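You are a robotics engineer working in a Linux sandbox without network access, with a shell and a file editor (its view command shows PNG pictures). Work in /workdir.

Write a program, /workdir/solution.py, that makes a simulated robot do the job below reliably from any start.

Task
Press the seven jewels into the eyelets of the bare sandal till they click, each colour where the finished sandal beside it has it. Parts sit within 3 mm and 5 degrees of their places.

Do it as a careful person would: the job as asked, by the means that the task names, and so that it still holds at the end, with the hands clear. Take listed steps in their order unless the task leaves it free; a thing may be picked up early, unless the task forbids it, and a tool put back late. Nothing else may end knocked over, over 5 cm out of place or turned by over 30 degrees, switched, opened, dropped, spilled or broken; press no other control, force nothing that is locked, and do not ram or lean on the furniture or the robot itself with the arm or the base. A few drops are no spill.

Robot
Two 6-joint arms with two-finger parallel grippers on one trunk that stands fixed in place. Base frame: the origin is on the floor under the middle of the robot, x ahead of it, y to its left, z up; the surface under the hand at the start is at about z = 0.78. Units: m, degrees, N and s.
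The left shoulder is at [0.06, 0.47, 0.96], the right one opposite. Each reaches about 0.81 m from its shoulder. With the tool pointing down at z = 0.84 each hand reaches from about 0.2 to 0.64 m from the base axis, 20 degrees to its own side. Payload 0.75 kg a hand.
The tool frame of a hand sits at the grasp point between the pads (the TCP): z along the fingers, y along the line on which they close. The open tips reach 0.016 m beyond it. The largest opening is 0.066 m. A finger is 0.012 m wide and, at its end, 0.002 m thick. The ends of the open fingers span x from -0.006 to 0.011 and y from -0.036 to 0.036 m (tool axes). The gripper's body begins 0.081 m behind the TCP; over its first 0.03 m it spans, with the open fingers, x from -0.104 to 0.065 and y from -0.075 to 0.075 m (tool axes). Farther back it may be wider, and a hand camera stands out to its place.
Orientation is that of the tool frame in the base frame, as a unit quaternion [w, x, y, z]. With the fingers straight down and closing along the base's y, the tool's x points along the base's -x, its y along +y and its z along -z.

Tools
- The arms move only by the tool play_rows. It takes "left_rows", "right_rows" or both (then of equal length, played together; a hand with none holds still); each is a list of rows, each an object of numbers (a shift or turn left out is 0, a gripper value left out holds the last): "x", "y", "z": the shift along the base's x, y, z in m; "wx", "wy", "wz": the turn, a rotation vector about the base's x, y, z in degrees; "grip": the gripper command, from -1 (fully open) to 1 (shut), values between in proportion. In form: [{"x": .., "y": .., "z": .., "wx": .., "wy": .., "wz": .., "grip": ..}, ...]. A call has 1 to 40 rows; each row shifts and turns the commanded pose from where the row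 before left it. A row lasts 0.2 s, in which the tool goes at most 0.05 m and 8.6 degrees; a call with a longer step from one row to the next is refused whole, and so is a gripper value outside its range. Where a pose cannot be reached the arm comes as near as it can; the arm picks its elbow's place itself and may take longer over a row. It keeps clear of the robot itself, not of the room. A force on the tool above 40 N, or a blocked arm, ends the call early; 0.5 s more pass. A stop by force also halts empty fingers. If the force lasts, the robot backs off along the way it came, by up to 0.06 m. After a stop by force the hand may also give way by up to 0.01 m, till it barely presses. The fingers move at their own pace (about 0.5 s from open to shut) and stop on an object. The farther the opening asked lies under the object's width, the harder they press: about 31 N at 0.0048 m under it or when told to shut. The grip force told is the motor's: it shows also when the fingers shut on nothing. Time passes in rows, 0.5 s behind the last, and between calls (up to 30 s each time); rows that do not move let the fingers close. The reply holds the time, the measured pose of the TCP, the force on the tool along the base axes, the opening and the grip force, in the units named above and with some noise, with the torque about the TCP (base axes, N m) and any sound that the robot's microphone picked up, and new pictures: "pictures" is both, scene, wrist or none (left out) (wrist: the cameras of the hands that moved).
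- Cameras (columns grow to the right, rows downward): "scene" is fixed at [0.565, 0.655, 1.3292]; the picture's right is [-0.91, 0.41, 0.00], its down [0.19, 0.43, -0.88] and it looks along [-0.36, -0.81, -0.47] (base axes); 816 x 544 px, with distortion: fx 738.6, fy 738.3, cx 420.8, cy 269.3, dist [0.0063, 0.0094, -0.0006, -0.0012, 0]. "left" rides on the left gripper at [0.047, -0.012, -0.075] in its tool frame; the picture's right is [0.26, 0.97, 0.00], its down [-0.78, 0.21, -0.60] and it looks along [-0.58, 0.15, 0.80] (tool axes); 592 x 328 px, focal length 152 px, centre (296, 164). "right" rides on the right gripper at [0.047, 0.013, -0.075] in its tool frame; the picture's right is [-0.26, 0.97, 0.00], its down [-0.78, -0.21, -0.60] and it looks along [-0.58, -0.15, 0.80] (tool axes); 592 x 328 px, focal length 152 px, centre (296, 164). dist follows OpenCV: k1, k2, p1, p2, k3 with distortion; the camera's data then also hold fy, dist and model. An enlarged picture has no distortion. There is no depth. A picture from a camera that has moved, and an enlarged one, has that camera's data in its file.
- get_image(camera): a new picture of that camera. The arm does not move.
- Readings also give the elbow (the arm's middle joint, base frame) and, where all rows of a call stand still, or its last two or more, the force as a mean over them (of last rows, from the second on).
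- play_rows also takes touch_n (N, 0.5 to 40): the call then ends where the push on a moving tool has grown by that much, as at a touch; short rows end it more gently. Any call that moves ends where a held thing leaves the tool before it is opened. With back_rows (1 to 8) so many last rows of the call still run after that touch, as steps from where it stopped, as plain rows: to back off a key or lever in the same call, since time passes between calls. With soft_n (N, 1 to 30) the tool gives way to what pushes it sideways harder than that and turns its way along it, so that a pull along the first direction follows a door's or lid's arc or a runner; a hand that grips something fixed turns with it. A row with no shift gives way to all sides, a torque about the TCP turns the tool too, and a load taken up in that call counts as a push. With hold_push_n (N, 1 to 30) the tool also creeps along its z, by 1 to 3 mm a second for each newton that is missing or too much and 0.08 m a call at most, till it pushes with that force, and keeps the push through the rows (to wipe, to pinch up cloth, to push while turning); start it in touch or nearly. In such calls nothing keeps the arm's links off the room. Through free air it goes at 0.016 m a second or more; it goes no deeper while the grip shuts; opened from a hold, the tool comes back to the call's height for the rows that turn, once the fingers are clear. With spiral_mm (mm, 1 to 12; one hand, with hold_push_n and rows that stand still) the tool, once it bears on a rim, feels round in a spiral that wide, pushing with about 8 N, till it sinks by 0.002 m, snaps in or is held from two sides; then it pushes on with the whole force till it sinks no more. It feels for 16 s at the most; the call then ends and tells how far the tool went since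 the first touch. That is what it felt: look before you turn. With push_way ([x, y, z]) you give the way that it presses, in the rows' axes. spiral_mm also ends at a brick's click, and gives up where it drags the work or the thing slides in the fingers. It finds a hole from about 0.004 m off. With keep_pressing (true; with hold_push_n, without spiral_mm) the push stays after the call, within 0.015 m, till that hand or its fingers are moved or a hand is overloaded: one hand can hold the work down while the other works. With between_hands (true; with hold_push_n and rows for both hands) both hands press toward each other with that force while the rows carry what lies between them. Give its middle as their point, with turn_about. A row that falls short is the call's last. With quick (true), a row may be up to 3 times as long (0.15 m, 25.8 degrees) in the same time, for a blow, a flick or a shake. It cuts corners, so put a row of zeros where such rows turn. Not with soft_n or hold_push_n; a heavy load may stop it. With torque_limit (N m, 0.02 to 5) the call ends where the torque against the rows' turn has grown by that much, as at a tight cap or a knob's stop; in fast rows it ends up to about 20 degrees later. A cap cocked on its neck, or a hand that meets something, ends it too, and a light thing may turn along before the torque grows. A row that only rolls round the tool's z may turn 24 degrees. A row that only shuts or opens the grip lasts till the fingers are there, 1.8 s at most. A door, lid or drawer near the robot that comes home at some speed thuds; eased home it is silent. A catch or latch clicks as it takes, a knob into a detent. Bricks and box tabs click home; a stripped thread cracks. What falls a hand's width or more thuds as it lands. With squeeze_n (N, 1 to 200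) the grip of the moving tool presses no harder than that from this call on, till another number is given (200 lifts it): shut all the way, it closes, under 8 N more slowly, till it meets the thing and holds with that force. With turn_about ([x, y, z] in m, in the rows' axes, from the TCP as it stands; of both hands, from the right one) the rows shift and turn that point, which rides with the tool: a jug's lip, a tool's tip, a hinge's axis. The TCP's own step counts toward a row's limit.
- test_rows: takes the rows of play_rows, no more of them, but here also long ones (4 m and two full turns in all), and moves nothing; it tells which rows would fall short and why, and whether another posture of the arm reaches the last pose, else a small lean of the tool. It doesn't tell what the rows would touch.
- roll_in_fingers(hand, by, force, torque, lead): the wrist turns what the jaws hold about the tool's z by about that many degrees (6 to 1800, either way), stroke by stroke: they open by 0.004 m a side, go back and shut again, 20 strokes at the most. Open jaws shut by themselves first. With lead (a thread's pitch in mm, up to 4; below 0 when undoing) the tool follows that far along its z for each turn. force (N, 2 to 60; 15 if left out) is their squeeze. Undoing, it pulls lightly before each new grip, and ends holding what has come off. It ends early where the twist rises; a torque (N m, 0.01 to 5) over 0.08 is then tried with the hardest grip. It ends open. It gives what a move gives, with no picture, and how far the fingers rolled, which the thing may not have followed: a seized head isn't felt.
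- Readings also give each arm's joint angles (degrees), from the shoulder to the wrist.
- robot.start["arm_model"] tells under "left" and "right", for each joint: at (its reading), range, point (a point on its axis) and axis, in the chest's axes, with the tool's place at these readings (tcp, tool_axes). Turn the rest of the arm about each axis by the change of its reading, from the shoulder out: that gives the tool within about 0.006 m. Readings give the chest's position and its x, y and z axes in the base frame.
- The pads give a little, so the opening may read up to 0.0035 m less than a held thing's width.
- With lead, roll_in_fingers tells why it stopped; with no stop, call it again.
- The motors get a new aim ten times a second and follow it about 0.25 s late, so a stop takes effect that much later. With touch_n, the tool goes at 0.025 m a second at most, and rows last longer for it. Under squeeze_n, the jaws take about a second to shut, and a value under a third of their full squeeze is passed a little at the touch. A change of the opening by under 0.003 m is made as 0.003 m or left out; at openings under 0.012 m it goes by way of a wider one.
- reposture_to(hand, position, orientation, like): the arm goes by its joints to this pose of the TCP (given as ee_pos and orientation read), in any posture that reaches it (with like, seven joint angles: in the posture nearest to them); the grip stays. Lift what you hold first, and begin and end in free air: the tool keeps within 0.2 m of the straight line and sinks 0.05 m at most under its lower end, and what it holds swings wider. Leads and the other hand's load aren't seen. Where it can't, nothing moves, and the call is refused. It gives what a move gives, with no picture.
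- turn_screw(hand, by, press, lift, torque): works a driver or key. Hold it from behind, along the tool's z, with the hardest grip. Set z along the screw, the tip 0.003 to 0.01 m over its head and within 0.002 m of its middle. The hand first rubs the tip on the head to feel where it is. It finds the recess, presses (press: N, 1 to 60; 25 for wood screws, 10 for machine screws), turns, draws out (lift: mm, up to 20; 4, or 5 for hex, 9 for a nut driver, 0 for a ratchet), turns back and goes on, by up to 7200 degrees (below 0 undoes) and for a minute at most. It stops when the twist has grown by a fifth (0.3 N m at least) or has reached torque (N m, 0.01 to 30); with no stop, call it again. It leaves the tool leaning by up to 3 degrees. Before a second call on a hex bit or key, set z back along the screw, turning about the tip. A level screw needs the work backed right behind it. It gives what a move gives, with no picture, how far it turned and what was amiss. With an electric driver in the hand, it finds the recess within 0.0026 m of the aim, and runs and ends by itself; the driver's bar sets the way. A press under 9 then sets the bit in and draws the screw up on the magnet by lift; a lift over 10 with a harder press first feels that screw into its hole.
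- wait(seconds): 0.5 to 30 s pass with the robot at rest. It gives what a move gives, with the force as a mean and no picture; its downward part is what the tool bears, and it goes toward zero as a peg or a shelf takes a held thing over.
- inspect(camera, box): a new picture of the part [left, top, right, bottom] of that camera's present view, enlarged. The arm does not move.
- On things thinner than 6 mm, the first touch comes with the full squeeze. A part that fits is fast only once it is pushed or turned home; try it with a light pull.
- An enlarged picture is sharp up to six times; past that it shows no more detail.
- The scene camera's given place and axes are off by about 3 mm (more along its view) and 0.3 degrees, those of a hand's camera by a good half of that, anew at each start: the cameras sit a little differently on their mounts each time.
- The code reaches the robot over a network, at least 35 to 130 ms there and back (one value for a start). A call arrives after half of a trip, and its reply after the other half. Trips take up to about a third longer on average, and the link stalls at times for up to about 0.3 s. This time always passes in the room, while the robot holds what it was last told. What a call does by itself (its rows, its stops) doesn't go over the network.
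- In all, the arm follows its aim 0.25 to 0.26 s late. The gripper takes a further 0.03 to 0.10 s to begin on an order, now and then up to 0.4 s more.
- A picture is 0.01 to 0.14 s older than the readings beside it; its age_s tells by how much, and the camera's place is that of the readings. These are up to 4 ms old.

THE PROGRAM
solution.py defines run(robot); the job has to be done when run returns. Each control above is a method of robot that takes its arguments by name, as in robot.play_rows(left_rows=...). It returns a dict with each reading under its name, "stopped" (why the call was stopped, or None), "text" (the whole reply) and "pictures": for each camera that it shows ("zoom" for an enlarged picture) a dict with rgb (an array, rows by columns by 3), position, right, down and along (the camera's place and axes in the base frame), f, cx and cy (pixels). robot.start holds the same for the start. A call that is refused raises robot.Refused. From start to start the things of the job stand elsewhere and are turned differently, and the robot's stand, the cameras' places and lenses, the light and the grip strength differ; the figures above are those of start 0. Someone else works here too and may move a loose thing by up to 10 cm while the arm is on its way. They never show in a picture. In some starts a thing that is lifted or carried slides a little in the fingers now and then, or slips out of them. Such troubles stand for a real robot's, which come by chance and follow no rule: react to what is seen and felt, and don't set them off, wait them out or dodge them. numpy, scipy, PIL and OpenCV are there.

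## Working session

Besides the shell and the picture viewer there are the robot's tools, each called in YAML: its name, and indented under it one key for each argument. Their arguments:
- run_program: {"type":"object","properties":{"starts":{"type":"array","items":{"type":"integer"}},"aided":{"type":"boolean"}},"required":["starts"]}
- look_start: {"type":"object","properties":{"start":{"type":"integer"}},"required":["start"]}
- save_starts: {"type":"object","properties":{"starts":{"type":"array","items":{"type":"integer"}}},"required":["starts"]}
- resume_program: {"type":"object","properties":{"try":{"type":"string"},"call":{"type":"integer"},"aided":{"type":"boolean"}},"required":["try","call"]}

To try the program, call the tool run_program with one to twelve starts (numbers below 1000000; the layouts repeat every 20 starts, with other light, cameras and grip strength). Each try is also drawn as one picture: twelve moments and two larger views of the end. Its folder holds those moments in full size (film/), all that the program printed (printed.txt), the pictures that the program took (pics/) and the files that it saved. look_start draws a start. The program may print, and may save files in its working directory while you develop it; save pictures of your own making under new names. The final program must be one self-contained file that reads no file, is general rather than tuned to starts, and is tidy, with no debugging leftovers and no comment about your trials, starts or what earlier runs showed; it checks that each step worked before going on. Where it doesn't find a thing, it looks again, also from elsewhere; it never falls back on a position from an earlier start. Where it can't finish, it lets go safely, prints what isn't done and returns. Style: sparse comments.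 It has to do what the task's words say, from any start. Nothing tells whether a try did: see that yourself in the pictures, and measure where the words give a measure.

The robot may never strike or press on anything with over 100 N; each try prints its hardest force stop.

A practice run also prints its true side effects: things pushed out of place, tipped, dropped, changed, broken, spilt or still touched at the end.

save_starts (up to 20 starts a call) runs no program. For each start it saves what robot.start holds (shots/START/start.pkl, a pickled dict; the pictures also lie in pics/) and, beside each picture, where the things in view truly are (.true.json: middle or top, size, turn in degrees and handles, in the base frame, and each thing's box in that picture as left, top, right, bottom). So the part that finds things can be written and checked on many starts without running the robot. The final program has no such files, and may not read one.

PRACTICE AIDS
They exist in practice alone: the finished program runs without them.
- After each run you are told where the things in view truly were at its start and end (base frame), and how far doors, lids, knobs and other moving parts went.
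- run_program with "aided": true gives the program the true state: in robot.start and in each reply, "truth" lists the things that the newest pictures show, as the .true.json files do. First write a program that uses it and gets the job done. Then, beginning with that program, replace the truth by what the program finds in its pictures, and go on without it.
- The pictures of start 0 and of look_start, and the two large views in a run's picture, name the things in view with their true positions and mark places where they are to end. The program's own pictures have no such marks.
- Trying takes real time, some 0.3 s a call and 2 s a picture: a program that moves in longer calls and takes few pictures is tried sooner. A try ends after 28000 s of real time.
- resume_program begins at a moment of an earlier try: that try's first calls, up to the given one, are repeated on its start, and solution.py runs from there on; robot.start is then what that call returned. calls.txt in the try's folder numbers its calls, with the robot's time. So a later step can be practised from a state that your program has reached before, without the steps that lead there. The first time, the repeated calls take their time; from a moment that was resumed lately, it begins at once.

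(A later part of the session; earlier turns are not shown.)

```bash
cd /workdir && cat src/e_strap.py src/e_tboard.py src/f_hand.py
```

```text
# ---------------------------------------------------------------- sandals

# A strap's frame lies in its middle eyelet, with y towards the toe and z along the eyelets.
EYELETS = MM * np.array([(0, 0, 0), (28, 0, -0.7), (-28, 0, -0.7), (15, 31, -2.3), (-15, 31, -2.3),
                         (15, -31, 2.5), (-15, -31, 2.5)])
PLACES = ("the middle", "the middle right", "the middle left", "the toe right", "the toe left", "the heel right", "the heel left")
RING = 5.6 * MM
SEAT = np.array([0, 0, 4.6 * MM])
STRAP_HEIGHT, INSOLE_HEIGHT = 0.069, 0.027
ALL_SET, NONE_SET = [True] * len(EYELETS), [False] * len(EYELETS)


def strap_parts(filled, eye):
    """Outlines of a strap's seven places: a jewel where one is set, else the eyelet."""
    parts = []
    for spot, full in zip(EYELETS, filled):
        if full:
            X, T, w = jewel_outline(eye - spot - SEAT)
            head = X[:, 2] > -4.3 * MM
            parts.append((X[head] + spot + SEAT, T[head], 0.4 * w[head]))
        else:
            parts.append(circle(spot, RING, 36))
    return parts


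def fit_strap(view, guess, filled, within, lean):
    return fit_parts(view, functools.partial(strap_parts, filled), guess, within, np.array([within] * 3 + [lean] * 3))


def peaks(score, apart, count):
    score, found = score.copy(), []
    for _ in range(count):
        _, best, _, at = cv2.minMaxLoc(score)
        found.append((best, at))
        cv2.circle(score, at, apart, -1e9, -1)
    return found


def strap_guesses(view, place, reach):
    """Rough poses of the patterns of seven light spots on a dark ground near place, the clearest first."""
    pixel = 1.5 * MM
    side = int(2 * reach / pixel)
    corner = place[:2] - reach
    rgb, hidden = view.plan(place[2], corner, pixel, (side, side))
    light = np.log(rgb.max(2) + 15)
    ground = cv2.morphologyEx(light, cv2.MORPH_OPEN, np.ones((17, 17)))
    spots = np.where(hidden, 0.1, cv2.GaussianBlur(np.minimum(light - ground, 0.8), (0, 0), 2.2)).astype(np.float32)
    between = [(a + b) / 2 for a, b in itertools.combinations(EYELETS, 2) if 0.031 < norm(a - b) < 0.04]
    options = []
    for yaw, scale in itertools.product(range(0, 180, 6), (0.92, 1.0, 1.1)):
        R = about(UP, yaw)[:2] * scale / pixel
        on = np.array([shifted(spots, R @ spot) for spot in EYELETS])
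        off = np.mean([shifted(spots, R @ spot) for spot in between], axis=0)
        options.append((on.mean(0) + on.min(0) - 2 * off, yaw, scale))
    scores = np.array([option[0] for option in options])
    guesses = []
    for score, (u, v) in peaks(scores.max(0), 30, 4):
        _, yaw, scale = options[scores[:, v, u].argmax()]
        spot = np.r_[corner + pixel * np.array([u + 0.5, v + 0.5]), place[2]]
        if score > 0.1:
            guesses.append(Pose(about(UP, yaw), view.pose.p + (spot - view.pose.p) / scale))
    return guesses


def toe_ahead(view, strap):
    """How clearly the insole runs on behind the strap rather than ahead of it."""
    patch = np.array([(x, y, INSOLE_HEIGHT - STRAP_HEIGHT) for x in (-0.012, 0, 0.012) for y in (0.11, 0.125, 0.14)])
    warmth = []
    for sign in (-1, 1):
        uv = view.project(strap(patch * [1, sign, 1]))
        rgb = np.log(view.sample(uv)[view.sees(uv)] + 6)
        warmth.append(np.median(rgb[:, 0] - rgb[:, 2]) if len(rgb) > 2 else None)
    return 0.0 if None in warmth else float(warmth[0] - warmth[1])


def jewel_spots(view, place, reach, count):
    """Places near place that show a round brassy thing of a jewel's size."""
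    side = int(2 * reach / MM)
    corner = place[:2] - reach
    rgb, hidden = view.plan(place[2], corner, MM, (side, side))
    rims = []
    for k, edges in enumerate(edge_sectors(rgb, hidden)):
        edges = cv2.GaussianBlur(cv2.dilate(edges, np.ones((3, 3))), (0, 0), 1.5)
        out = 8 * np.array([np.cos(k * np.pi / SECTORS), np.sin(k * np.pi / SECTORS)])
        rims += [shifted(edges, out), shifted(edges, -out)]
    brass = cv2.dilate(cv2.blur(brass_map(rgb), (5, 5)), np.ones((11, 11)))
    score = np.exp(np.log(np.array(rims) + 0.05).mean(0)) * np.minimum(brass, 0.8) * ~hidden
    return [np.r_[corner + MM * (np.array(at) + 0.5), place[2]] for best, at in peaks(score, 15, count) if best > 0.07]


def bare_eyelets(view, strap):
    """For each place, whether it shows a brass ring round a dark hole."""
    bare = []
    for spot in EYELETS:
        middle, ring = (view.sample(view.project(strap(circle(spot, r, 16)[0]))) for r in (1.5 * MM, 4.4 * MM))
        bare.append(bool(brass_map(ring).mean() > 0.3 and middle.mean() < 0.9 * ring.mean()))
    return bare


def stone_tones(view, strap):
    top = np.vstack([circle(SEAT + 7 * MM * UP, r * MM, 12)[0] for r in (1.5, 3, 4.5)])
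    return [np.median(view.sample(view.project(strap(spot + top))), axis=0) for spot in EYELETS]


# ---------------------------------------------------------------- the board

class Block:
    """A flat thing with rounded corners; its frame lies in the middle of its top."""

    def __init__(self, pose, half, radius):
        self.pose, self.half, self.radius = pose, np.array(half), radius

    def beside(self, points):
        d = np.abs(self.pose.inv()(points)[..., :2]) - self.half + self.radius
        return np.linalg.norm(np.maximum(d, 0), axis=-1) + np.minimum(d.max(-1), 0) - self.radius

    def clearance(self, points):
        return np.maximum(self.beside(points), self.pose.inv()(points)[..., 2] - MM)

    def placed(self, pose):
        return Block(pose * self.pose, self.half, self.radius)

    def sides(self, pitch):
        parts = []
        for x, y, R in ((*self.half, 0), (*self.half[::-1], 90), (*self.half, 180), (*self.half[::-1], 270)):
            ends = (self.pose * Pose(about(UP, R)))([(x, self.radius - y, 0), (x, y - self.radius, 0)])
            parts.append(line(*ends, int(2 * y / pitch)))
        return parts


BOARD = Block(Pose(), (0.125, 0.23), 2 * MM)
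RACK = Block(Pose(p=(-0.02, -0.165, 0.012)), (0.082, 0.042), 4 * MM)
HOLES = np.array([(x, y, 0) for x in (-0.06, -0.02, 0.02) for y in (-0.022, 0.022)] + [(0.06, 0, 0)])
SAMPLE_ON_BOARD = Pose(p=(0.062, 0.12, 0.058))
TABLE_TOP = Block(Pose(p=(0, 0, -0.012)), (9, 9), 0)
SANDAL = [Block(Pose(p=(0, -0.052, INSOLE_HEIGHT - STRAP_HEIGHT)), (0.036, 0.126), 0.034),
          Block(Pose(p=(0, 0.005, INSOLE_HEIGHT - STRAP_HEIGHT)), (0.052, 0.07), 0.04),
          Block(Pose(), (0.048, 0.045), 0.01)]
BOARD_LINES = joined(BOARD.sides(3 * MM) + RACK.sides(2 * MM) + [circle(h, 2.7 * MM, 12) for h in RACK.pose(HOLES)])


def fit_board(view, guess, within, swing):
    """The board's pose, sought that far round the guess and turned by up to swing degrees, and how well it fits."""
    pixel = 0.008 * max(view.pose.p[2] - TABLE, 0.15)
    middle = view.on_level(view.size / 2, guess.p[2])
    reach, side = int(within / pixel), int(0.16 / pixel) * 2
    corner = middle[:2] - pixel * (side / 2 + reach)
    X, T, _ = BOARD_LINES
    levels = {z: edge_sectors(*view.plan(guess.p[2] + z, corner, pixel, (side + 2 * reach,) * 2)) for z in set(X[:, 2])}
    levels = {z: [cv2.GaussianBlur(edges - 0.25, (0, 0), 1.2) for edges in sectors] for z, sectors in levels.items()}
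    options = []
    for yaw in range(-swing, swing + 1, 2):
        pose = guess * RACK.pose * Pose(about(UP, yaw)) * RACK.pose.inv()
        pixels = ((pose(X)[:, :2] - corner) / pixel).astype(int) - reach
        score = np.zeros((2 * reach, 2 * reach), np.float32)
        for (u, v), sector, z in zip(pixels, sector_of(T @ pose.R.T), X[:, 2]):
            if 0 <= min(u, v) and max(u, v) < side:
                score += levels[z][sector][v:v + 2 * reach, u:u + 2 * reach]
        _, best, _, at = cv2.minMaxLoc(score)
        options.append((best, pose.shifted(np.r_[(np.array(at) - reach) * pixel, 0])))
    pose = max(options, key=lambda option: option[0])[1]
    return fit_outline(view, lambda eye: BOARD_LINES, pose, [0.01] * 3 + [0.05] * 3, [8, 6, 5, 4, 3, 2, 2])


def lowest(jewel):
    """Height of what the jewel lies on, or of the rim of the hole that it stands in."""
    if angle(jewel.z, UP) < 25:
        return jewel.p[2] - HALF_CUP
    return jewel.p[2] + (PROFILE @ [-norm(jewel.z[:2]), jewel.z[2]]).min()


def blocks_round(jewel, eye, blocks):
    """The blocks that rise above a jewel's ground, moved along the line of sight till it rests on that ground."""
    sight, places = unit(jewel.p - eye), []
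    for ground in blocks:
        depth = (jewel.p[2] - lowest(jewel) - ground.pose.inv()(jewel.p)[2]) / (sight @ ground.pose.z)
        place = jewel.p + depth * sight
        higher = [block for block in blocks if ground.pose.inv()(block.pose.p)[2] > 3 * MM]
        amiss = max([0.0, ground.beside(place)] + [4 * MM - block.beside(place) for block in higher])
        places.append((abs(depth) + 6 * amiss, jewel.p - place, higher))
    _, shift, higher = min(places, key=lambda item: item[0])
    return [block.placed(Pose(p=shift)) for block in higher]


# ---------------------------------------------------------------- hands

TIP = 15.5 * MM
PAD = 3.5 * MM
WAY_IN = np.array([0.15, 0, 1])
BODY = MM * np.array([(x, s * y, z) for s in (-1, 1) for x, y, z in
                      ((-104, 30, -81), (-104, 30, -120), (65, 35, -72), (-30, 75, -81), (30, 75, -81))])
PIN, CUP = "pin", "cup"
GRIP_WIDTH = {PIN: (1.8 * MM, 5.8 * MM), CUP: (12 * MM, 17 * MM)}
GOOD_FIT = 0.52


def finger_corners(opening, sign, back):
    """Corners of a finger's cross-section that far behind its tip, in the tool's frame."""
    inner, outer = sign * opening / 2, sign * (opening / 2 + 1.5 * MM + 0.415 * back)
    near, far = 9.6 * MM + 0.206 * back, -0.6 * MM - 0.116 * back
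    return np.array([(far, inner, TIP - back), (near, inner, TIP - back), (near, outer, TIP - back), (far, outer, TIP - back)])


def finger_parts(opening, eye):
    parts = []
    for sign in (-1, 1):
        tip, root = finger_corners(opening, sign, 0), finger_corners(opening, sign, 0.022)
        parts.append(joined([line(tip[2], root[2], 25), line(tip[0], tip[1], 14), line(tip[0], root[0], 20)]))
    return parts


@functools.lru_cache(maxsize=None)
def finger_points(opening):
    """Points that the fingertips pass on their way in, and points of the fingers higher up."""
    def section(back):
        corners = np.array([finger_corners(opening, sign, back) for sign in (-1, 1)])
        return np.vstack([*corners, *(corners + np.roll(corners, 1, axis=1)) / 2])

    return (np.vstack([section(0) - back * MM * WAY_IN for back in (0, 3, 6, 10, 16)]),
            np.vstack([section(back * MM) for back in (3, 6, 10, 15, 22, 32, 45)]))


class Grasp:
    """Where a jewel is to sit in the tool's frame. At pitch 0 the fingers come along its axis from the stone's side."""

    def __init__(self, part, pitch, opening, shift=(0, 0, 0)):
        self.part, self.pitch, self.opening = part, pitch, opening
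        R = about(LEFT, 180 - pitch)
        if part == PIN:
            place = np.array([4.5 * MM, 0, TIP - 6 * MM])
            place += R[:, 2] * (3 * MM - cup_gap(Pose(R, place)))
        else:
            place = np.array([PAD, 0, TIP - 1.5 * MM - 3 * MM * abs(R[0, 2])])
        self.local = Pose(R, place + shift)

    def tool(self, jewel, R, back=0.0):
        """The tool's pose nearest to the orientation R, that far short of the grasp."""
        R = turn_onto(R @ self.local.z, jewel.z) @ R
        return Pose(R, jewel.p - R @ (self.local.p + back * WAY_IN))

    def misfit(self, local):
        miss = local.p - self.local.p
        along, leeway = miss @ self.local.z, (1.8 if self.part == PIN else 1.3) * MM
        return max(abs(along) / leeway, norm(miss - along * self.local.z) / 2.2e-3, angle(local.z, self.local.z) / 8)


def cup_gap(local):
    """Distance from fingers that close round the pin to the underside of the cup."""
    corners = np.vstack([finger_corners(0, 1, back)[:2] for back in (0, 0.013)])
    return ((local.p - corners) @ local.z).min() - HALF_CUP


class Hand(Arm):
    """An arm with its fingers and its camera."""

    def __init__(self, robot, side):
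        super().__init__(robot, side)
        picture = robot.start["pictures"][side]
        self.given = self.pose.inv() * pose_of_picture(picture)
        self.mount = self.given
        self.wide = View(picture["rgb"], picture["f"], (picture["cx"], picture["cy"]), self.given)
        self.rest = Pose(DOWN, (0.33, np.copysign(0.33, self.chain.shoulder[1]), TABLE + 0.2))
        self.held = None

    def look(self, place, radius):
        """A picture that shows a ball of this radius round place as large as it can."""
        wide, local = self.wide, self.pose.inv()(place)
        R = frame_along(local - wide.pose.p)
        uv = wide.project(local + circle(0, radius, 12)[0] @ R.T)
        half = np.clip((np.ptp(uv, axis=0) / wide.size).max(), 1 / 6, 0.99) * wide.size / 2
        middle = np.clip((uv.min(0) + uv.max(0)) / 2, half, wide.size - half)
        reply = self.robot.inspect(camera=self.side, box=[int(round(b)) for b in np.r_[middle - half, middle + half]])
        self.heard += str(reply.get("heard", ""))
        picture = reply["pictures"]["zoom"]
        tool = pose_of_picture(picture) * self.given.inv()
        view = View(picture["rgb"], picture["f"], (picture["cx"], picture["cy"]), tool * self.mount)
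        view.tool = tool
        for sign in (-1, 1):
            view.hide(tool(np.vstack([finger_corners(self.width + MM, sign, back) for back in (0, 0.065)])))
        return view

    def calibrate(self):
        """Finds where the camera sits relative to the open fingertips."""
        self.open_to(FULL_OPENING)
        for step in ((0, 0, 0), (0.06, 0, 0), (-0.03, 0, 0.05), (-0.08, 0, 0)):
            self.move(self.rest.shifted(step))
            view = self.look(self.pose([PAD, 0, TIP - 0.006]), 0.026)
            view.hidden[:] = 0
            spread = np.array([0.004] * 3 + [1e-4] * 3)
            fingers, fit = fit_parts(view, functools.partial(finger_parts, FULL_OPENING), view.tool, 0.005, spread)
            if fit > 0.55:
                self.mount = fingers.inv() * view.pose
                return

    def open_to(self, opening):
        self.held = None
        self.play([], grip=1 - 2 * opening / FULL_OPENING, rest=2, squeeze_n=200)

    def holds(self, part):
        return self.held is not None and GRIP_WIDTH[part][0] < self.width < GRIP_WIDTH[part][1]

    def over(self, place, distance):
        """The most upright pose from which the camera sees place ahead of the fingers."""
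        local = np.array([self.given.p[0] - 0.13 * (distance - self.given.p[2]), 0, distance])
        across = cross(place - self.chain.shoulder, UP)
        poses = [Pose(R, place - R @ local) for R in (about(across, tilt) @ DOWN for tilt in range(0, 60, 8))]
        costs = [0.4 * self.strain(pose) + angle(pose.z, -UP) for pose in poses]
        if min(costs) == np.inf:
            raise Failed(f"the {self.side} hand does not reach there")
        return poses[int(np.argmin(costs))]

    def see(self, place, within, axis=None, cone=35):
        """The jewel near place; looks a second time, more widely, before it gives up."""
        for within, axis in ((within, axis), (max(1.5 * within, 0.015), None)):
            view = self.look(place, within + 0.014)
            jewel = find_jewel(view, place, within, axis, cone)
            if jewel and jewel.score > GOOD_FIT:
                jewel.local = view.tool.inv() * jewel.pose
                return jewel
        raise Failed("the jewel is not where it was")

    def see_held(self):
        guess = self.pose * self.held
        jewel = self.see(guess.p, 0.006, guess.z)
        self.held = jewel.local
        return jewel

    def take(self, jewel, grasp, R):
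        """Closes in on the jewel, picture by picture, and grips it."""
        planned = jewel.z
        self.open_to(grasp.opening)
        for back, within in ((0.04, 0.018), (0.016, 0.008)):
            self.move(grasp.tool(jewel, R, back))
            jewel = self.see(jewel.p, within, jewel.z).pose
            if angle(jewel.z, planned) > 25:
                raise Failed("the jewel lies otherwise than it seemed")
        for leeway in (1.0, 1.0, 1.1, 1.2, 1.3, 1.5):
            self.move(grasp.tool(jewel, R), pace=0.012)
            found = self.see(jewel.p, 0.005, jewel.z)
            jewel = found.pose
            if grasp.misfit(found.local) < leeway:
                break
            if self.force[2] > 11:
                raise Failed("something is in the fingers' way")
        else:
            raise Failed("the fingers do not get round the jewel")
        self.held = self.snug_up(found, grasp).local if grasp.part == PIN else found.local
        for squeeze in (6, 200):
            self.play([], grip=1, rest=4, squeeze_n=squeeze)
            if not self.holds(grasp.part):
                self.open_to(grasp.opening)
                raise Failed("the fingers did not close on the jewel")

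    def snug_up(self, found, grasp):
        """With the fingers nearly shut round the pin, moves them up to the cup, so that they get all of the pin."""
        self.play([], grip=1 - 2 * 8 * MM / FULL_OPENING, rest=3, squeeze_n=6)
        for _ in range(4):
            gap = cup_gap(found.local)
            if gap < 1.9 * MM:
                break
            miss = (found.local.p - grasp.local.p) * [1, 0, 1]
            miss += found.local.z * (gap - 0.9 * MM - miss @ found.local.z)
            self.shift(self.pose.R @ miss, pace=0.004)
            found = self.see(found.pose.p, 0.005, found.pose.z)
        return found
```

```bash
cd /workdir && cat src/g_plan.py src/h_job.py src/z_run.py
```

```text
# ---------------------------------------------------------------- planning

def awkwardness(tool, jewel, straps):
    """Cost of a tool's pose at a jewel by its lean and by how near its body comes to things."""
    tilt, skew = angle(tool.z, -UP), abs(90 - angle(tool.R[:, 1], UP))
    body = tool(BODY)
    room = body[:, 2].min() - max(jewel.p[2], TABLE + 0.012)
    for strap in straps:
        near = np.linalg.norm((body - strap.p)[:, :2], axis=1) < 0.1
        room = min([room, *(body[near, 2] - strap.p[2] - 0.02)])
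    if tilt > 46 or skew > 32 or room < 0.012:
        return np.inf
    return 0.8 * tilt + skew + max(0.0, 0.035 - room) / MM


def cheapest(hand, options):
    """Of options (cost, tool pose, ...), the best once the arm's strain is counted in."""
    best = (np.inf,)
    for cost, tool, *more in sorted(options, key=lambda option: option[0]):
        if cost >= best[0]:
            break
        cost += hand.strain(tool)
        if cost < best[0]:
            best = (cost, tool, *more)
    return best


def tightness(tool, opening, blocks):
    """Cost of how near the fingers come to the blocks."""
    tips, higher = (min([np.inf] + [block.clearance(tool(points)).min() for block in blocks]) / MM
                    for points in finger_points(opening))
    return 10 * max(0, 3 - tips) + 8 * max(0, 1 - higher) + 60 * (tips < 0.5 or higher < -1.5)


def variants(part):
    """Cost, opening, and shifts across and along the jewel, for the plain grasp and for those in tight places."""
    if part == PIN:
        return [(0, 15, 0, 0), (4, 11, 0, 0), (8, 11, 1.5, 0), (8, 11, -1.5, 0)]
    return [(0, 24, 0, 0)] + [(5 + 2 * abs(along), 21.5, 0, along) for along in (0, 3, -3)]


def plan_grasp(hand, jewel, parts, blocks, straps, tried):
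    """Cost, tool pose and grasp. The pin lets the other hand take the cup; the cup only serves to lay the jewel anew."""
    options = []
    frame = frame_along(jewel.z, UP)
    blocks = [block for block in blocks if block.beside(jewel.p) < 0.06]
    pitches = {PIN: range(88, 181, 7), CUP: range(-132, 133, 6)}
    for part, spin in itertools.product(parts, range(0, 360, 10)):
        for pitch in pitches[part]:
            R = frame @ about(UP, spin) @ about(LEFT, pitch - 180)
            if R[2, 2] > -0.68 or abs(R[2, 1]) > 0.54:
                continue
            if part == PIN:
                cost = 0.6 * abs(pitch - 102) + 0.6 * max(0, 102 - pitch)
            else:
                cost = 70 + 3 * max(0, abs(abs(pitch) - 90) - 42) + 5 * (pitch < 0)
            cost += sum(25 * (part == used) * (1 + (angle(R[:, 0], x) < 40)) for used, x in tried)
            for extra, opening, across, along in variants(part):
                shift = MM * (across * LEFT + along * jewel.z @ R)
                plain = Grasp(part, pitch, opening * MM, shift)
                tips = plain.tool(jewel, R)(finger_points(plain.opening)[0])
                lift = max(0.0, lowest(jewel) + 0.8 * MM - tips[:, 2].min())
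                grasp = Grasp(part, pitch, plain.opening, shift - lift * R[2])
                tool = grasp.tool(jewel, R)
                tight = tightness(tool, grasp.opening, blocks)
                if lift < 3.5 * MM:
                    options.append((cost + extra + tight + 4 * lift / MM + awkwardness(tool, jewel, straps), tool, grasp))
                if tight == 0:
                    break
    return cheapest(hand, options)


def plan_laying(hand, spot, straps):
    """Cost and tool pose for laying the held jewel on its side, as flat as the hand's body allows."""
    held = Pose(frame_along(hand.held.z, LEFT) @ about(UP, 90), hand.held.p)
    outward = unit((spot - hand.chain.shoulder) * [1, 1, 0])
    options = []
    for yaw, tilt, spin in itertools.product(range(0, 360, 20), range(30, 121, 5), (0, 180)):
        jewel = Pose(about(UP, yaw) @ about(LEFT, tilt) @ about(UP, spin), spot)
        tool = jewel * held.inv()
        if tool.z[2] < -0.68:
            options.append((awkwardness(tool, jewel, straps) + 2 * abs(tilt - 90) + 4 * max(0, 78 - tilt) - 25 * tool.z @ outward, tool))
    return cheapest(hand, options)


def free_spot(views, hands, straps):
    """A place for a jewel with nothing round it, well on the table and within the hands' reach."""
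    pixel, size = 2.5 * MM, (72, 240)
    corner = np.array([straps[0].p[0] - 0.04, -0.45])
    x, y = corner[:, None, None] + pixel * (np.mgrid[:size[1], :size[0]][::-1] + 0.5)
    costs = []
    for view in views:
        rgb, hidden = view.plan(TABLE + 0.006, corner, pixel / 2, (2 * size[0], 2 * size[1]))
        edges = np.where(hidden, 1, np.max(edge_sectors(rgb, hidden), axis=0)).astype(np.float32)
        edges = cv2.resize(edges ** 2, size, interpolation=cv2.INTER_AREA)
        costs.append(cv2.GaussianBlur(edges, (0, 0), 0.022 / pixel))
    cost = np.min(costs, axis=0) + 1.5 * np.maximum(0, straps[0].p[0] + 0.04 - x)
    for hand in hands:
        far = np.hypot(x - hand.chain.shoulder[0], y - hand.chain.shoulder[1])
        cost += 0.3 * np.maximum(0, far - 0.48) + 3 * np.maximum(0, far - 0.62)
    for strap in straps:
        cost += np.hypot(x - strap.p[0], y - strap.p[1]) < 0.15
    best = np.unravel_index(cost.argmin(), cost.shape)
    return np.array([x[best], y[best], TABLE + 0.008])


def chroma(tone):
    light = np.log(np.asarray(tone) + 15)
    return light - light.mean()


# ---------------------------------------------------------------- the job

PATIENCE, MOST_PRESSINGS = 40, 2


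class Job:
    """The right hand lifts a jewel by its pin; the left takes it over by the cup and presses it in."""

    def __init__(self, robot):
        self.robot = robot
        self.left, self.right = Hand(robot, "left"), Hand(robot, "right")
        self.strap = self.sample = self.board = self.tones = None
        self.filled, self.clicked = list(NONE_SET), list(NONE_SET)
        self.pressings = [0] * len(EYELETS)
        self.reviewed, self.in_doubt = False, False
        self.views, self.misses = [], []

    @property
    def straps(self):
        return [self.strap, self.sample]

    # ------------------------------------------------------------ sandals

    def strap_view(self, strap, radius):
        view = self.left.look(strap.p, radius)
        if self.left.held is not None:
            cup = np.vstack([circle((0, 0, z), 8 * MM, 12)[0] for z in (-HALF_CUP, TOP)])
            view.plain = copy.copy(view)
            view.hidden = view.hidden.copy()
            view.hide((view.tool * self.left.held)(cup))
        return view

    def seek_strap(self, filled, near):
        """Looks from one place after another for a strap that has just these places filled."""
        hand = self.left
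        height = 0.24 if hand.held is None else 0.13
        steps = [(0, 0), (0.09, 0), (0, -0.12), (0, 0.12), (-0.07, 0), (0.09, -0.12), (0.09, 0.12), (0, 0.24), (0, -0.24)]
        for step in steps:
            place = np.r_[near[:2] + step, TABLE + STRAP_HEIGHT]
            with contextlib.suppress(Failed):
                hand.travel(hand.over(place, height))
                wide = hand.look(place, 0.13)
                for guess in strap_guesses(wide, place, 0.2):
                    strap = self.confirm_strap(wide, guess, filled)
                    if strap:
                        return strap
        raise NotFound("a sandal is not to be found")

    def confirm_strap(self, wide, guess, filled):
        toe = toe_ahead(wide, guess)
        if abs(toe) < 0.2:
            return None
        guess = guess * Pose(about(UP, 180 * (toe < 0)))
        view = self.strap_view(guess, 0.06)
        strap, fit = fit_strap(view, guess, filled, 0.012, 0.07)
        if fit < 0.52 or not view.sees(view.project(strap(EYELETS))).all() or angle(strap.z, UP) > 14:
            return None
        if self.tones is not None and norm((strap.p - self.sample.p)[:2]) < 0.05:
            return None
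        unlike = sum(bare == full for bare, full in zip(bare_eyelets(view, strap), filled))
        return strap if unlike <= 1 else None

    def study_sandals(self):
        self.strap = self.seek_strap(NONE_SET, np.array([0.4, 0.17]))
        self.sample = self.seek_strap(ALL_SET, self.strap.p + 0.08 * AHEAD)
        self.tones = stone_tones(self.left.look(self.sample.p, 0.05), self.sample)
        self.board = level(self.sample) * SAMPLE_ON_BOARD.inv()
        self.left.travel(self.left.rest)

    def track_strap(self, within):
        """Measures the strap anew, and with it the jewel in the hand."""
        hand = self.left
        view = self.strap_view(self.strap, 0.04 + within / 2)
        strap, fit = fit_strap(view, self.strap, self.filled, within, 0.05 if within > 0.01 else 0.025)
        if within < 0.01:
            fit = support(view, lambda eye: joined(strap_parts(self.filled, eye)), strap, least=0.15)
        if fit < 0.5 or angle(strap.z, UP) > 14:
            return False
        self.strap = strap
        if hand.held is not None:
            jewel = Jewel(view.plain, view.tool * hand.held, [0.002] * 3 + [0.1] * 3)
            if jewel.score > 0.65:
                hand.held = view.tool.inv() * jewel.pose
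            else:
                hand.see_held()
        return True

    # ------------------------------------------------------------ loose jewels

    def seek_jewels(self):
        """Yields the loose jewels in sight, for one place to look from after another."""
        rack = self.board(RACK.pose.p)[:2]
        places = [np.array([x, y]) for x in (0.34, 0.48, 0.6) for y in np.arange(-0.5, 0.55, 0.17)]
        places.sort(key=lambda place: norm(place - rack))
        self.views = []
        for place in [rack + (0, -0.02), rack + (0.08, -0.05), rack + (0.03, 0.06)] + places:
            place = np.r_[place, TABLE + 0.015]
            hand, other = (self.right, self.left) if place[1] < 0.06 else (self.left, self.right)
            try:
                self.withdraw(other)
                hand.open_to(FULL_OPENING)
                hand.travel(hand.over(place, 0.25))
            except Failed:
                continue
            view = hand.look(place, 0.11)
            self.views.append(view)
            self.track_board(view)
            jewels = []
            for spot in jewel_spots(view, place, 0.22, 12):
                if all(norm(spot[:2] - jewel.p[:2]) > 0.017 for jewel in jewels):
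                    jewel = find_jewel(view, spot, 0.007)
                    if jewel and jewel.score > 0.42 and not self.on_a_strap(view, jewel.pose):
                        jewels.append(Pose(jewel.pose.R, view.on_level(view.project(jewel.pose.p), TABLE + 0.018)))
            yield view, jewels

    def on_a_strap(self, view, jewel):
        above = view.on_level(view.project(jewel.p), TABLE + STRAP_HEIGHT)
        return angle(jewel.z, UP) < 35 and any(norm((above - strap.p)[:2]) < 0.065 for strap in self.straps)

    def track_board(self, view):
        board, fit = fit_board(view, level(self.board), 0.11, 10)
        if fit > 0.62:
            self.board = board

    def plan(self, hand, jewel, eye, neighbours):
        sample = self.board * SAMPLE_ON_BOARD
        blocks = [block.placed(self.board) for block in (TABLE_TOP, BOARD, RACK)]
        blocks += [block.placed(strap) for block in SANDAL for strap in (sample, sample * level(self.sample).inv() * level(self.strap))]
        blocks = blocks_round(jewel, eye, blocks)
        blocks += [Block(Pose(p=jewel.p + d + 0.008 * UP), (0.011, 0.011), 0.011) for d in neighbours]
        tried = [(part, x) for place, part, x in self.misses if norm((place - jewel.p)[:2]) < 0.025]
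        return plan_grasp(hand, jewel, (PIN, CUP) if hand is self.right else (CUP,), blocks, self.straps, tried)

    def fetch(self):
        """Takes up the loose jewel that is easiest to take."""
        for view, jewels in self.seek_jewels():
            choices = []
            for jewel in jewels:
                neighbours = [other.p - jewel.p for other in jewels if 0 < norm(other.p - jewel.p) < 0.06]
                failures = sum(norm((place - jewel.p)[:2]) < 0.025 for place, _, _ in self.misses)
                for hand in (self.right, self.left):
                    cost = self.plan(hand, jewel, view.pose.p, neighbours)[0] + 40 * failures + 60 * (hand is self.left)
                    if cost < np.inf and failures < 6:
                        choices.append((cost, hand, jewel, neighbours))
                        if cost < 130:
                            break
            if choices:
                return self.pick(*min(choices, key=lambda choice: choice[0])[1:])
        self.in_doubt = True
        del self.misses[::2]
        raise NotFound("no more jewels are to be found")

    def pick(self, hand, jewel, neighbours):
        self.withdraw(self.left if hand is self.right else self.right)
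        self.misses.append([jewel.p, None, UP])
        hand.open_to(FULL_OPENING)
        hand.travel(hand.over(jewel.p, 0.11))
        found = hand.see(jewel.p, 0.028)
        jewel = found.pose
        if jewel.p[2] > TABLE + 0.055 and angle(jewel.z, UP) < 25:
            raise Failed("that jewel is already set")
        self.track_board(hand.look(jewel.p, 0.1))
        cost, *plan = self.plan(hand, jewel, found.eye, neighbours)
        if cost == np.inf:
            raise Failed("the jewel is out of reach")
        tool, grasp = plan
        self.misses[-1][1:] = grasp.part, tool.R[:, 0]
        hand.move(grasp.tool(jewel, tool.R, 0.09))
        hand.take(jewel, grasp, tool.R)
        hand.shift(0.012 * UP, pace=0.006)
        hand.shift(0.015 * UP)
        if not hand.holds(grasp.part):
            raise Failed("the jewel slipped out")
        self.misses.pop()

    def lay(self, hand):
        """Lays the held jewel on its side where the right hand can take it by the pin."""
        with contextlib.suppress(Failed):
            hand.see_held()
        spot = free_spot(self.views, {hand, self.right}, self.straps)
        cost, *plan = plan_laying(hand, spot, self.straps)
        if cost == np.inf:
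            raise Failed("there is no way to lay the jewel down")
        self.withdraw(self.left if hand is self.right else self.right)
        hand.travel(plan[0].shifted(0.035 * UP))
        hand.push(3, -UP, 3.6)
        hand.open_to(0.024)
        hand.play([], rest=3)
        hand.shift(0.02 * UP - 0.02 * hand.pose.z, pace=0.012)

    def hand_over(self):
        giver, taker = self.right, self.left
        held = giver.see_held().local
        pitch = angle(held.z, -UP)
        lean = pitch / 2
        drop = 0.075 * np.sin(np.radians(lean)) - 0.094 * np.cos(np.radians(lean))
        place = np.array([np.clip(self.strap.p[0] + 0.05, 0.36, 0.48), np.clip(self.strap.p[1] - 0.16, -0.04, 0.03),
                          TABLE + 0.12 + max(drop, 0.0)])
        R = about(AHEAD, lean) @ about(UP, -90) @ DOWN
        R = turn_onto(R @ held.z, about(AHEAD, -lean) @ UP) @ R
        self.withdraw(taker)
        giver.travel(Pose(R, place - R @ held.p))
        giver.see_held()
        jewel, R = giver.pose * giver.held, about(AHEAD, -lean) @ DOWN
        grasp = Grasp(CUP, 0, 28 * MM)
        taker.open_to(FULL_OPENING)
        taker.move(grasp.tool(jewel, R, 0.085))
        jewel = taker.see(jewel.p, 0.035, jewel.z).pose
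        taker.take(jewel, grasp, R)
        giver.open_to(0.016)
        giver.shift(-0.05 * giver.pose.z, pace=0.02)
        self.withdraw(giver)

    # ------------------------------------------------------------ setting

    def eyelets_like(self, tone):
        """The places where the sample has a stone of this tone, the likest first."""
        gaps = np.array([norm(chroma(tone) - chroma(other)) for other in self.tones])
        return [k for k in np.argsort(gaps) if norm(chroma(self.tones[k]) - chroma(self.tones[gaps.argmin()])) < 0.25]

    def above(self, k, local, height):
        """Tool pose that holds the local pose that high over its seat, the fingers closing along the sandal."""
        R = self.strap.R @ DOWN
        R = R if R[0, 0] < 0 else R @ about(UP, 180)
        R = turn_onto(R @ local.z, self.strap.z) @ R
        return Pose(R, self.strap(EYELETS[k] + SEAT + height * UP) - R @ local.p)

    def offset(self, k, local):
        return self.strap.inv()(self.left.pose(local.p)) - EYELETS[k] - SEAT

    def come_over(self, k, local, height=0.06):
        hand = self.left
        self.withdraw(self.right)
        hand.travel(self.above(k, local, height))
        if not self.track_strap(0.025):
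            self.strap = self.seek_strap(self.filled, self.strap.p)
            hand.travel(self.above(k, local, height))
            if not self.track_strap(0.025):
                raise Failed("the sandal is not where it was")

    def close_in(self, k, local, height, within):
        self.left.move(self.above(k, local, height), pace=0.015)
        if not self.track_strap(within):
            raise Failed("the sandal is not where it was")

    def set_jewel(self):
        hand = self.left
        jewel = hand.see_held()
        free = [] if jewel.tone is None else [k for k in self.eyelets_like(jewel.tone) if not self.filled[k]]
        if not free or angle(hand.held.z, -UP) > 20:
            self.in_doubt = not free
            return self.lay(hand)
        k = free[0]
        self.come_over(k, hand.held)
        self.close_in(k, hand.held, PIN_LENGTH + 0.018, 0.008)
        self.reviewed, self.in_doubt = False, True
        for leeway in (0.7, 0.8, 0.9, 1.1, 1.3):
            self.close_in(k, hand.held, PIN_LENGTH + 0.004, 0.005)
            if norm(self.offset(k, hand.held)[:2]) < leeway * MM:
                break
        self.close_in(k, hand.held, 0.0, 0.008)
        if self.offset(k, hand.held)[2] > 4.5 * MM or norm(self.offset(k, hand.held)[:2]) > 2.5 * MM:
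            raise Failed("the pin missed the eyelet")
        self.press((13, 16))
        hand.open_to(0.025)
        self.filled[k], self.pressings[k] = True, 0
        self.lift_off(k)

    def press(self, forces):
        hand = self.left
        hand.heard = ""
        for force in forces:
            if "snap" not in hand.heard:
                hand.push(force, -self.strap.z, 2.6)

    def lift_off(self, k):
        """Leaves the jewel, which counts as fast if it has clicked and not popped out again."""
        hand = self.left
        self.clicked[k] = hand.heard.rfind("snap") > hand.heard.rfind("pop")
        hand.shift(0.03 * self.strap.z, pace=0.015)
        self.clicked[k] = hand.heard.rfind("snap") > hand.heard.rfind("pop")
        self.in_doubt = not self.clicked[k]

    def press_with_tips(self, k):
        hand = self.left
        local = Pose(DOWN, (PAD, 0, TIP + TOP))
        self.pressings[k] += 1
        self.reviewed, self.in_doubt = False, True
        hand.play([], grip=1, rest=3)
        self.come_over(k, local, 0.045)
        self.close_in(k, local, 0.015, 0.008)
        for _ in range(4):
            self.close_in(k, local, 0.005, 0.005)
            if norm(self.offset(k, local)[:2]) < 1.2 * MM:
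                break
        hand.move(self.above(k, local, 0.001))
        self.press((13, 18, 24)[:1 + self.pressings[k]])
        self.lift_off(k)

    def pull_out(self, k):
        hand = self.left
        grasp = Grasp(CUP, 0, 25 * MM)
        self.reviewed, self.in_doubt = False, True
        hand.open_to(FULL_OPENING)
        self.come_over(k, grasp.local)
        jewel = hand.see(self.strap(EYELETS[k] + SEAT), 0.006, self.strap.z).pose
        hand.take(jewel, grasp, hand.pose.R)
        self.filled[k] = self.clicked[k] = False
        hand.shift(0.02 * self.strap.z, pace=0.004)

    def review(self):
        """Looks which eyelets hold a jewel, and whether each stands upright and has the sample's colour."""
        hand = self.left
        hand.open_to(FULL_OPENING)
        self.come_over(0, Pose(DOWN, (0.03, 0, TIP)), 0.07)
        view = hand.look(self.strap.p, 0.05)
        for k, (bare, tone) in enumerate(zip(bare_eyelets(view, self.strap), stone_tones(view, self.strap))):
            jewel = Jewel(view, self.strap * Pose(p=EYELETS[k] + SEAT), [0.002] * 3 + [0.15] * 3)
            self.filled[k] = not bare and jewel.fit > 0.45 and angle(jewel.pose.z, self.strap.z) < 25
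            self.clicked[k] = self.clicked[k] and self.filled[k]
            if self.filled[k] and k not in self.eyelets_like(tone):
                self.clicked[k], self.pressings[k] = False, MOST_PRESSINGS
        self.reviewed, self.in_doubt = True, False

    # ------------------------------------------------------------ course of the work

    def withdraw(self, hand):
        if norm(hand.pose.p - hand.rest.p) > 0.03:
            hand.travel(hand.rest)

    def back_off(self):
        """After a step that did not work: the hands go back the way they came, keeping what they hold."""
        for hand in (self.left, self.right):
            with contextlib.suppress(Failed, self.robot.Refused):
                if not (hand.holds(PIN) or hand.holds(CUP)):
                    hand.held = None
                if norm(hand.pose.p - hand.rest.p) > 0.03 and (hand.held is None or hand.pose.p[2] < TABLE + 0.1):
                    hand.shift(-0.04 * hand.pose.z, pace=0.015)

    def step(self):
        unfastened = [k for k in range(len(EYELETS)) if self.filled[k] and not self.clicked[k]]
        for hand in (self.left, self.right):
            if not (hand.holds(PIN) or hand.holds(CUP)):
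                hand.held = None
        if self.tones is None:
            self.study_sandals()
        elif self.left.holds(CUP):
            self.set_jewel()
        elif self.right.holds(PIN):
            self.hand_over()
        elif self.right.holds(CUP):
            self.lay(self.right)
        elif self.in_doubt or all(self.clicked):
            self.review()
        elif not unfastened:
            self.fetch()
        elif self.pressings[unfastened[0]] < MOST_PRESSINGS:
            self.press_with_tips(unfastened[0])
        else:
            self.pull_out(unfastened[0])

    def work(self):
        for hand in (self.left, self.right):
            with contextlib.suppress(Failed):
                hand.calibrate()
        patience, best, trouble = PATIENCE, 0, "the steps do not lead on"
        while patience > 0 and not (all(self.clicked) and self.reviewed):
            patience -= 1
            try:
                self.step()
            except (Failed, self.robot.Refused) as failure:
                trouble = failure
                patience -= 10 if isinstance(failure, NotFound) else 1
                self.back_off()
            if sum(self.clicked) > best:
                patience, best = PATIENCE, sum(self.clicked)
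        self.finish(trouble)

    def finish(self, trouble):
        for hand in (self.left, self.right):
            with contextlib.suppress(Failed, self.robot.Refused):
                if hand.holds(PIN) or hand.holds(CUP):
                    self.lay(hand)
            with contextlib.suppress(Failed, self.robot.Refused):
                self.withdraw(hand)
        open_places = [name for name, fast in zip(PLACES, self.clicked) if not fast]
        if open_places:
            print(f"Not done: no jewel has clicked in at {', '.join(open_places)}; {trouble}.")
        elif not self.reviewed:
            print(f"All seven jewels have clicked in, but the last look at them is not done; {trouble}.")
        else:
            print("All seven jewels have clicked in and match the sample.")


def run(robot):
    Job(robot).work()
```

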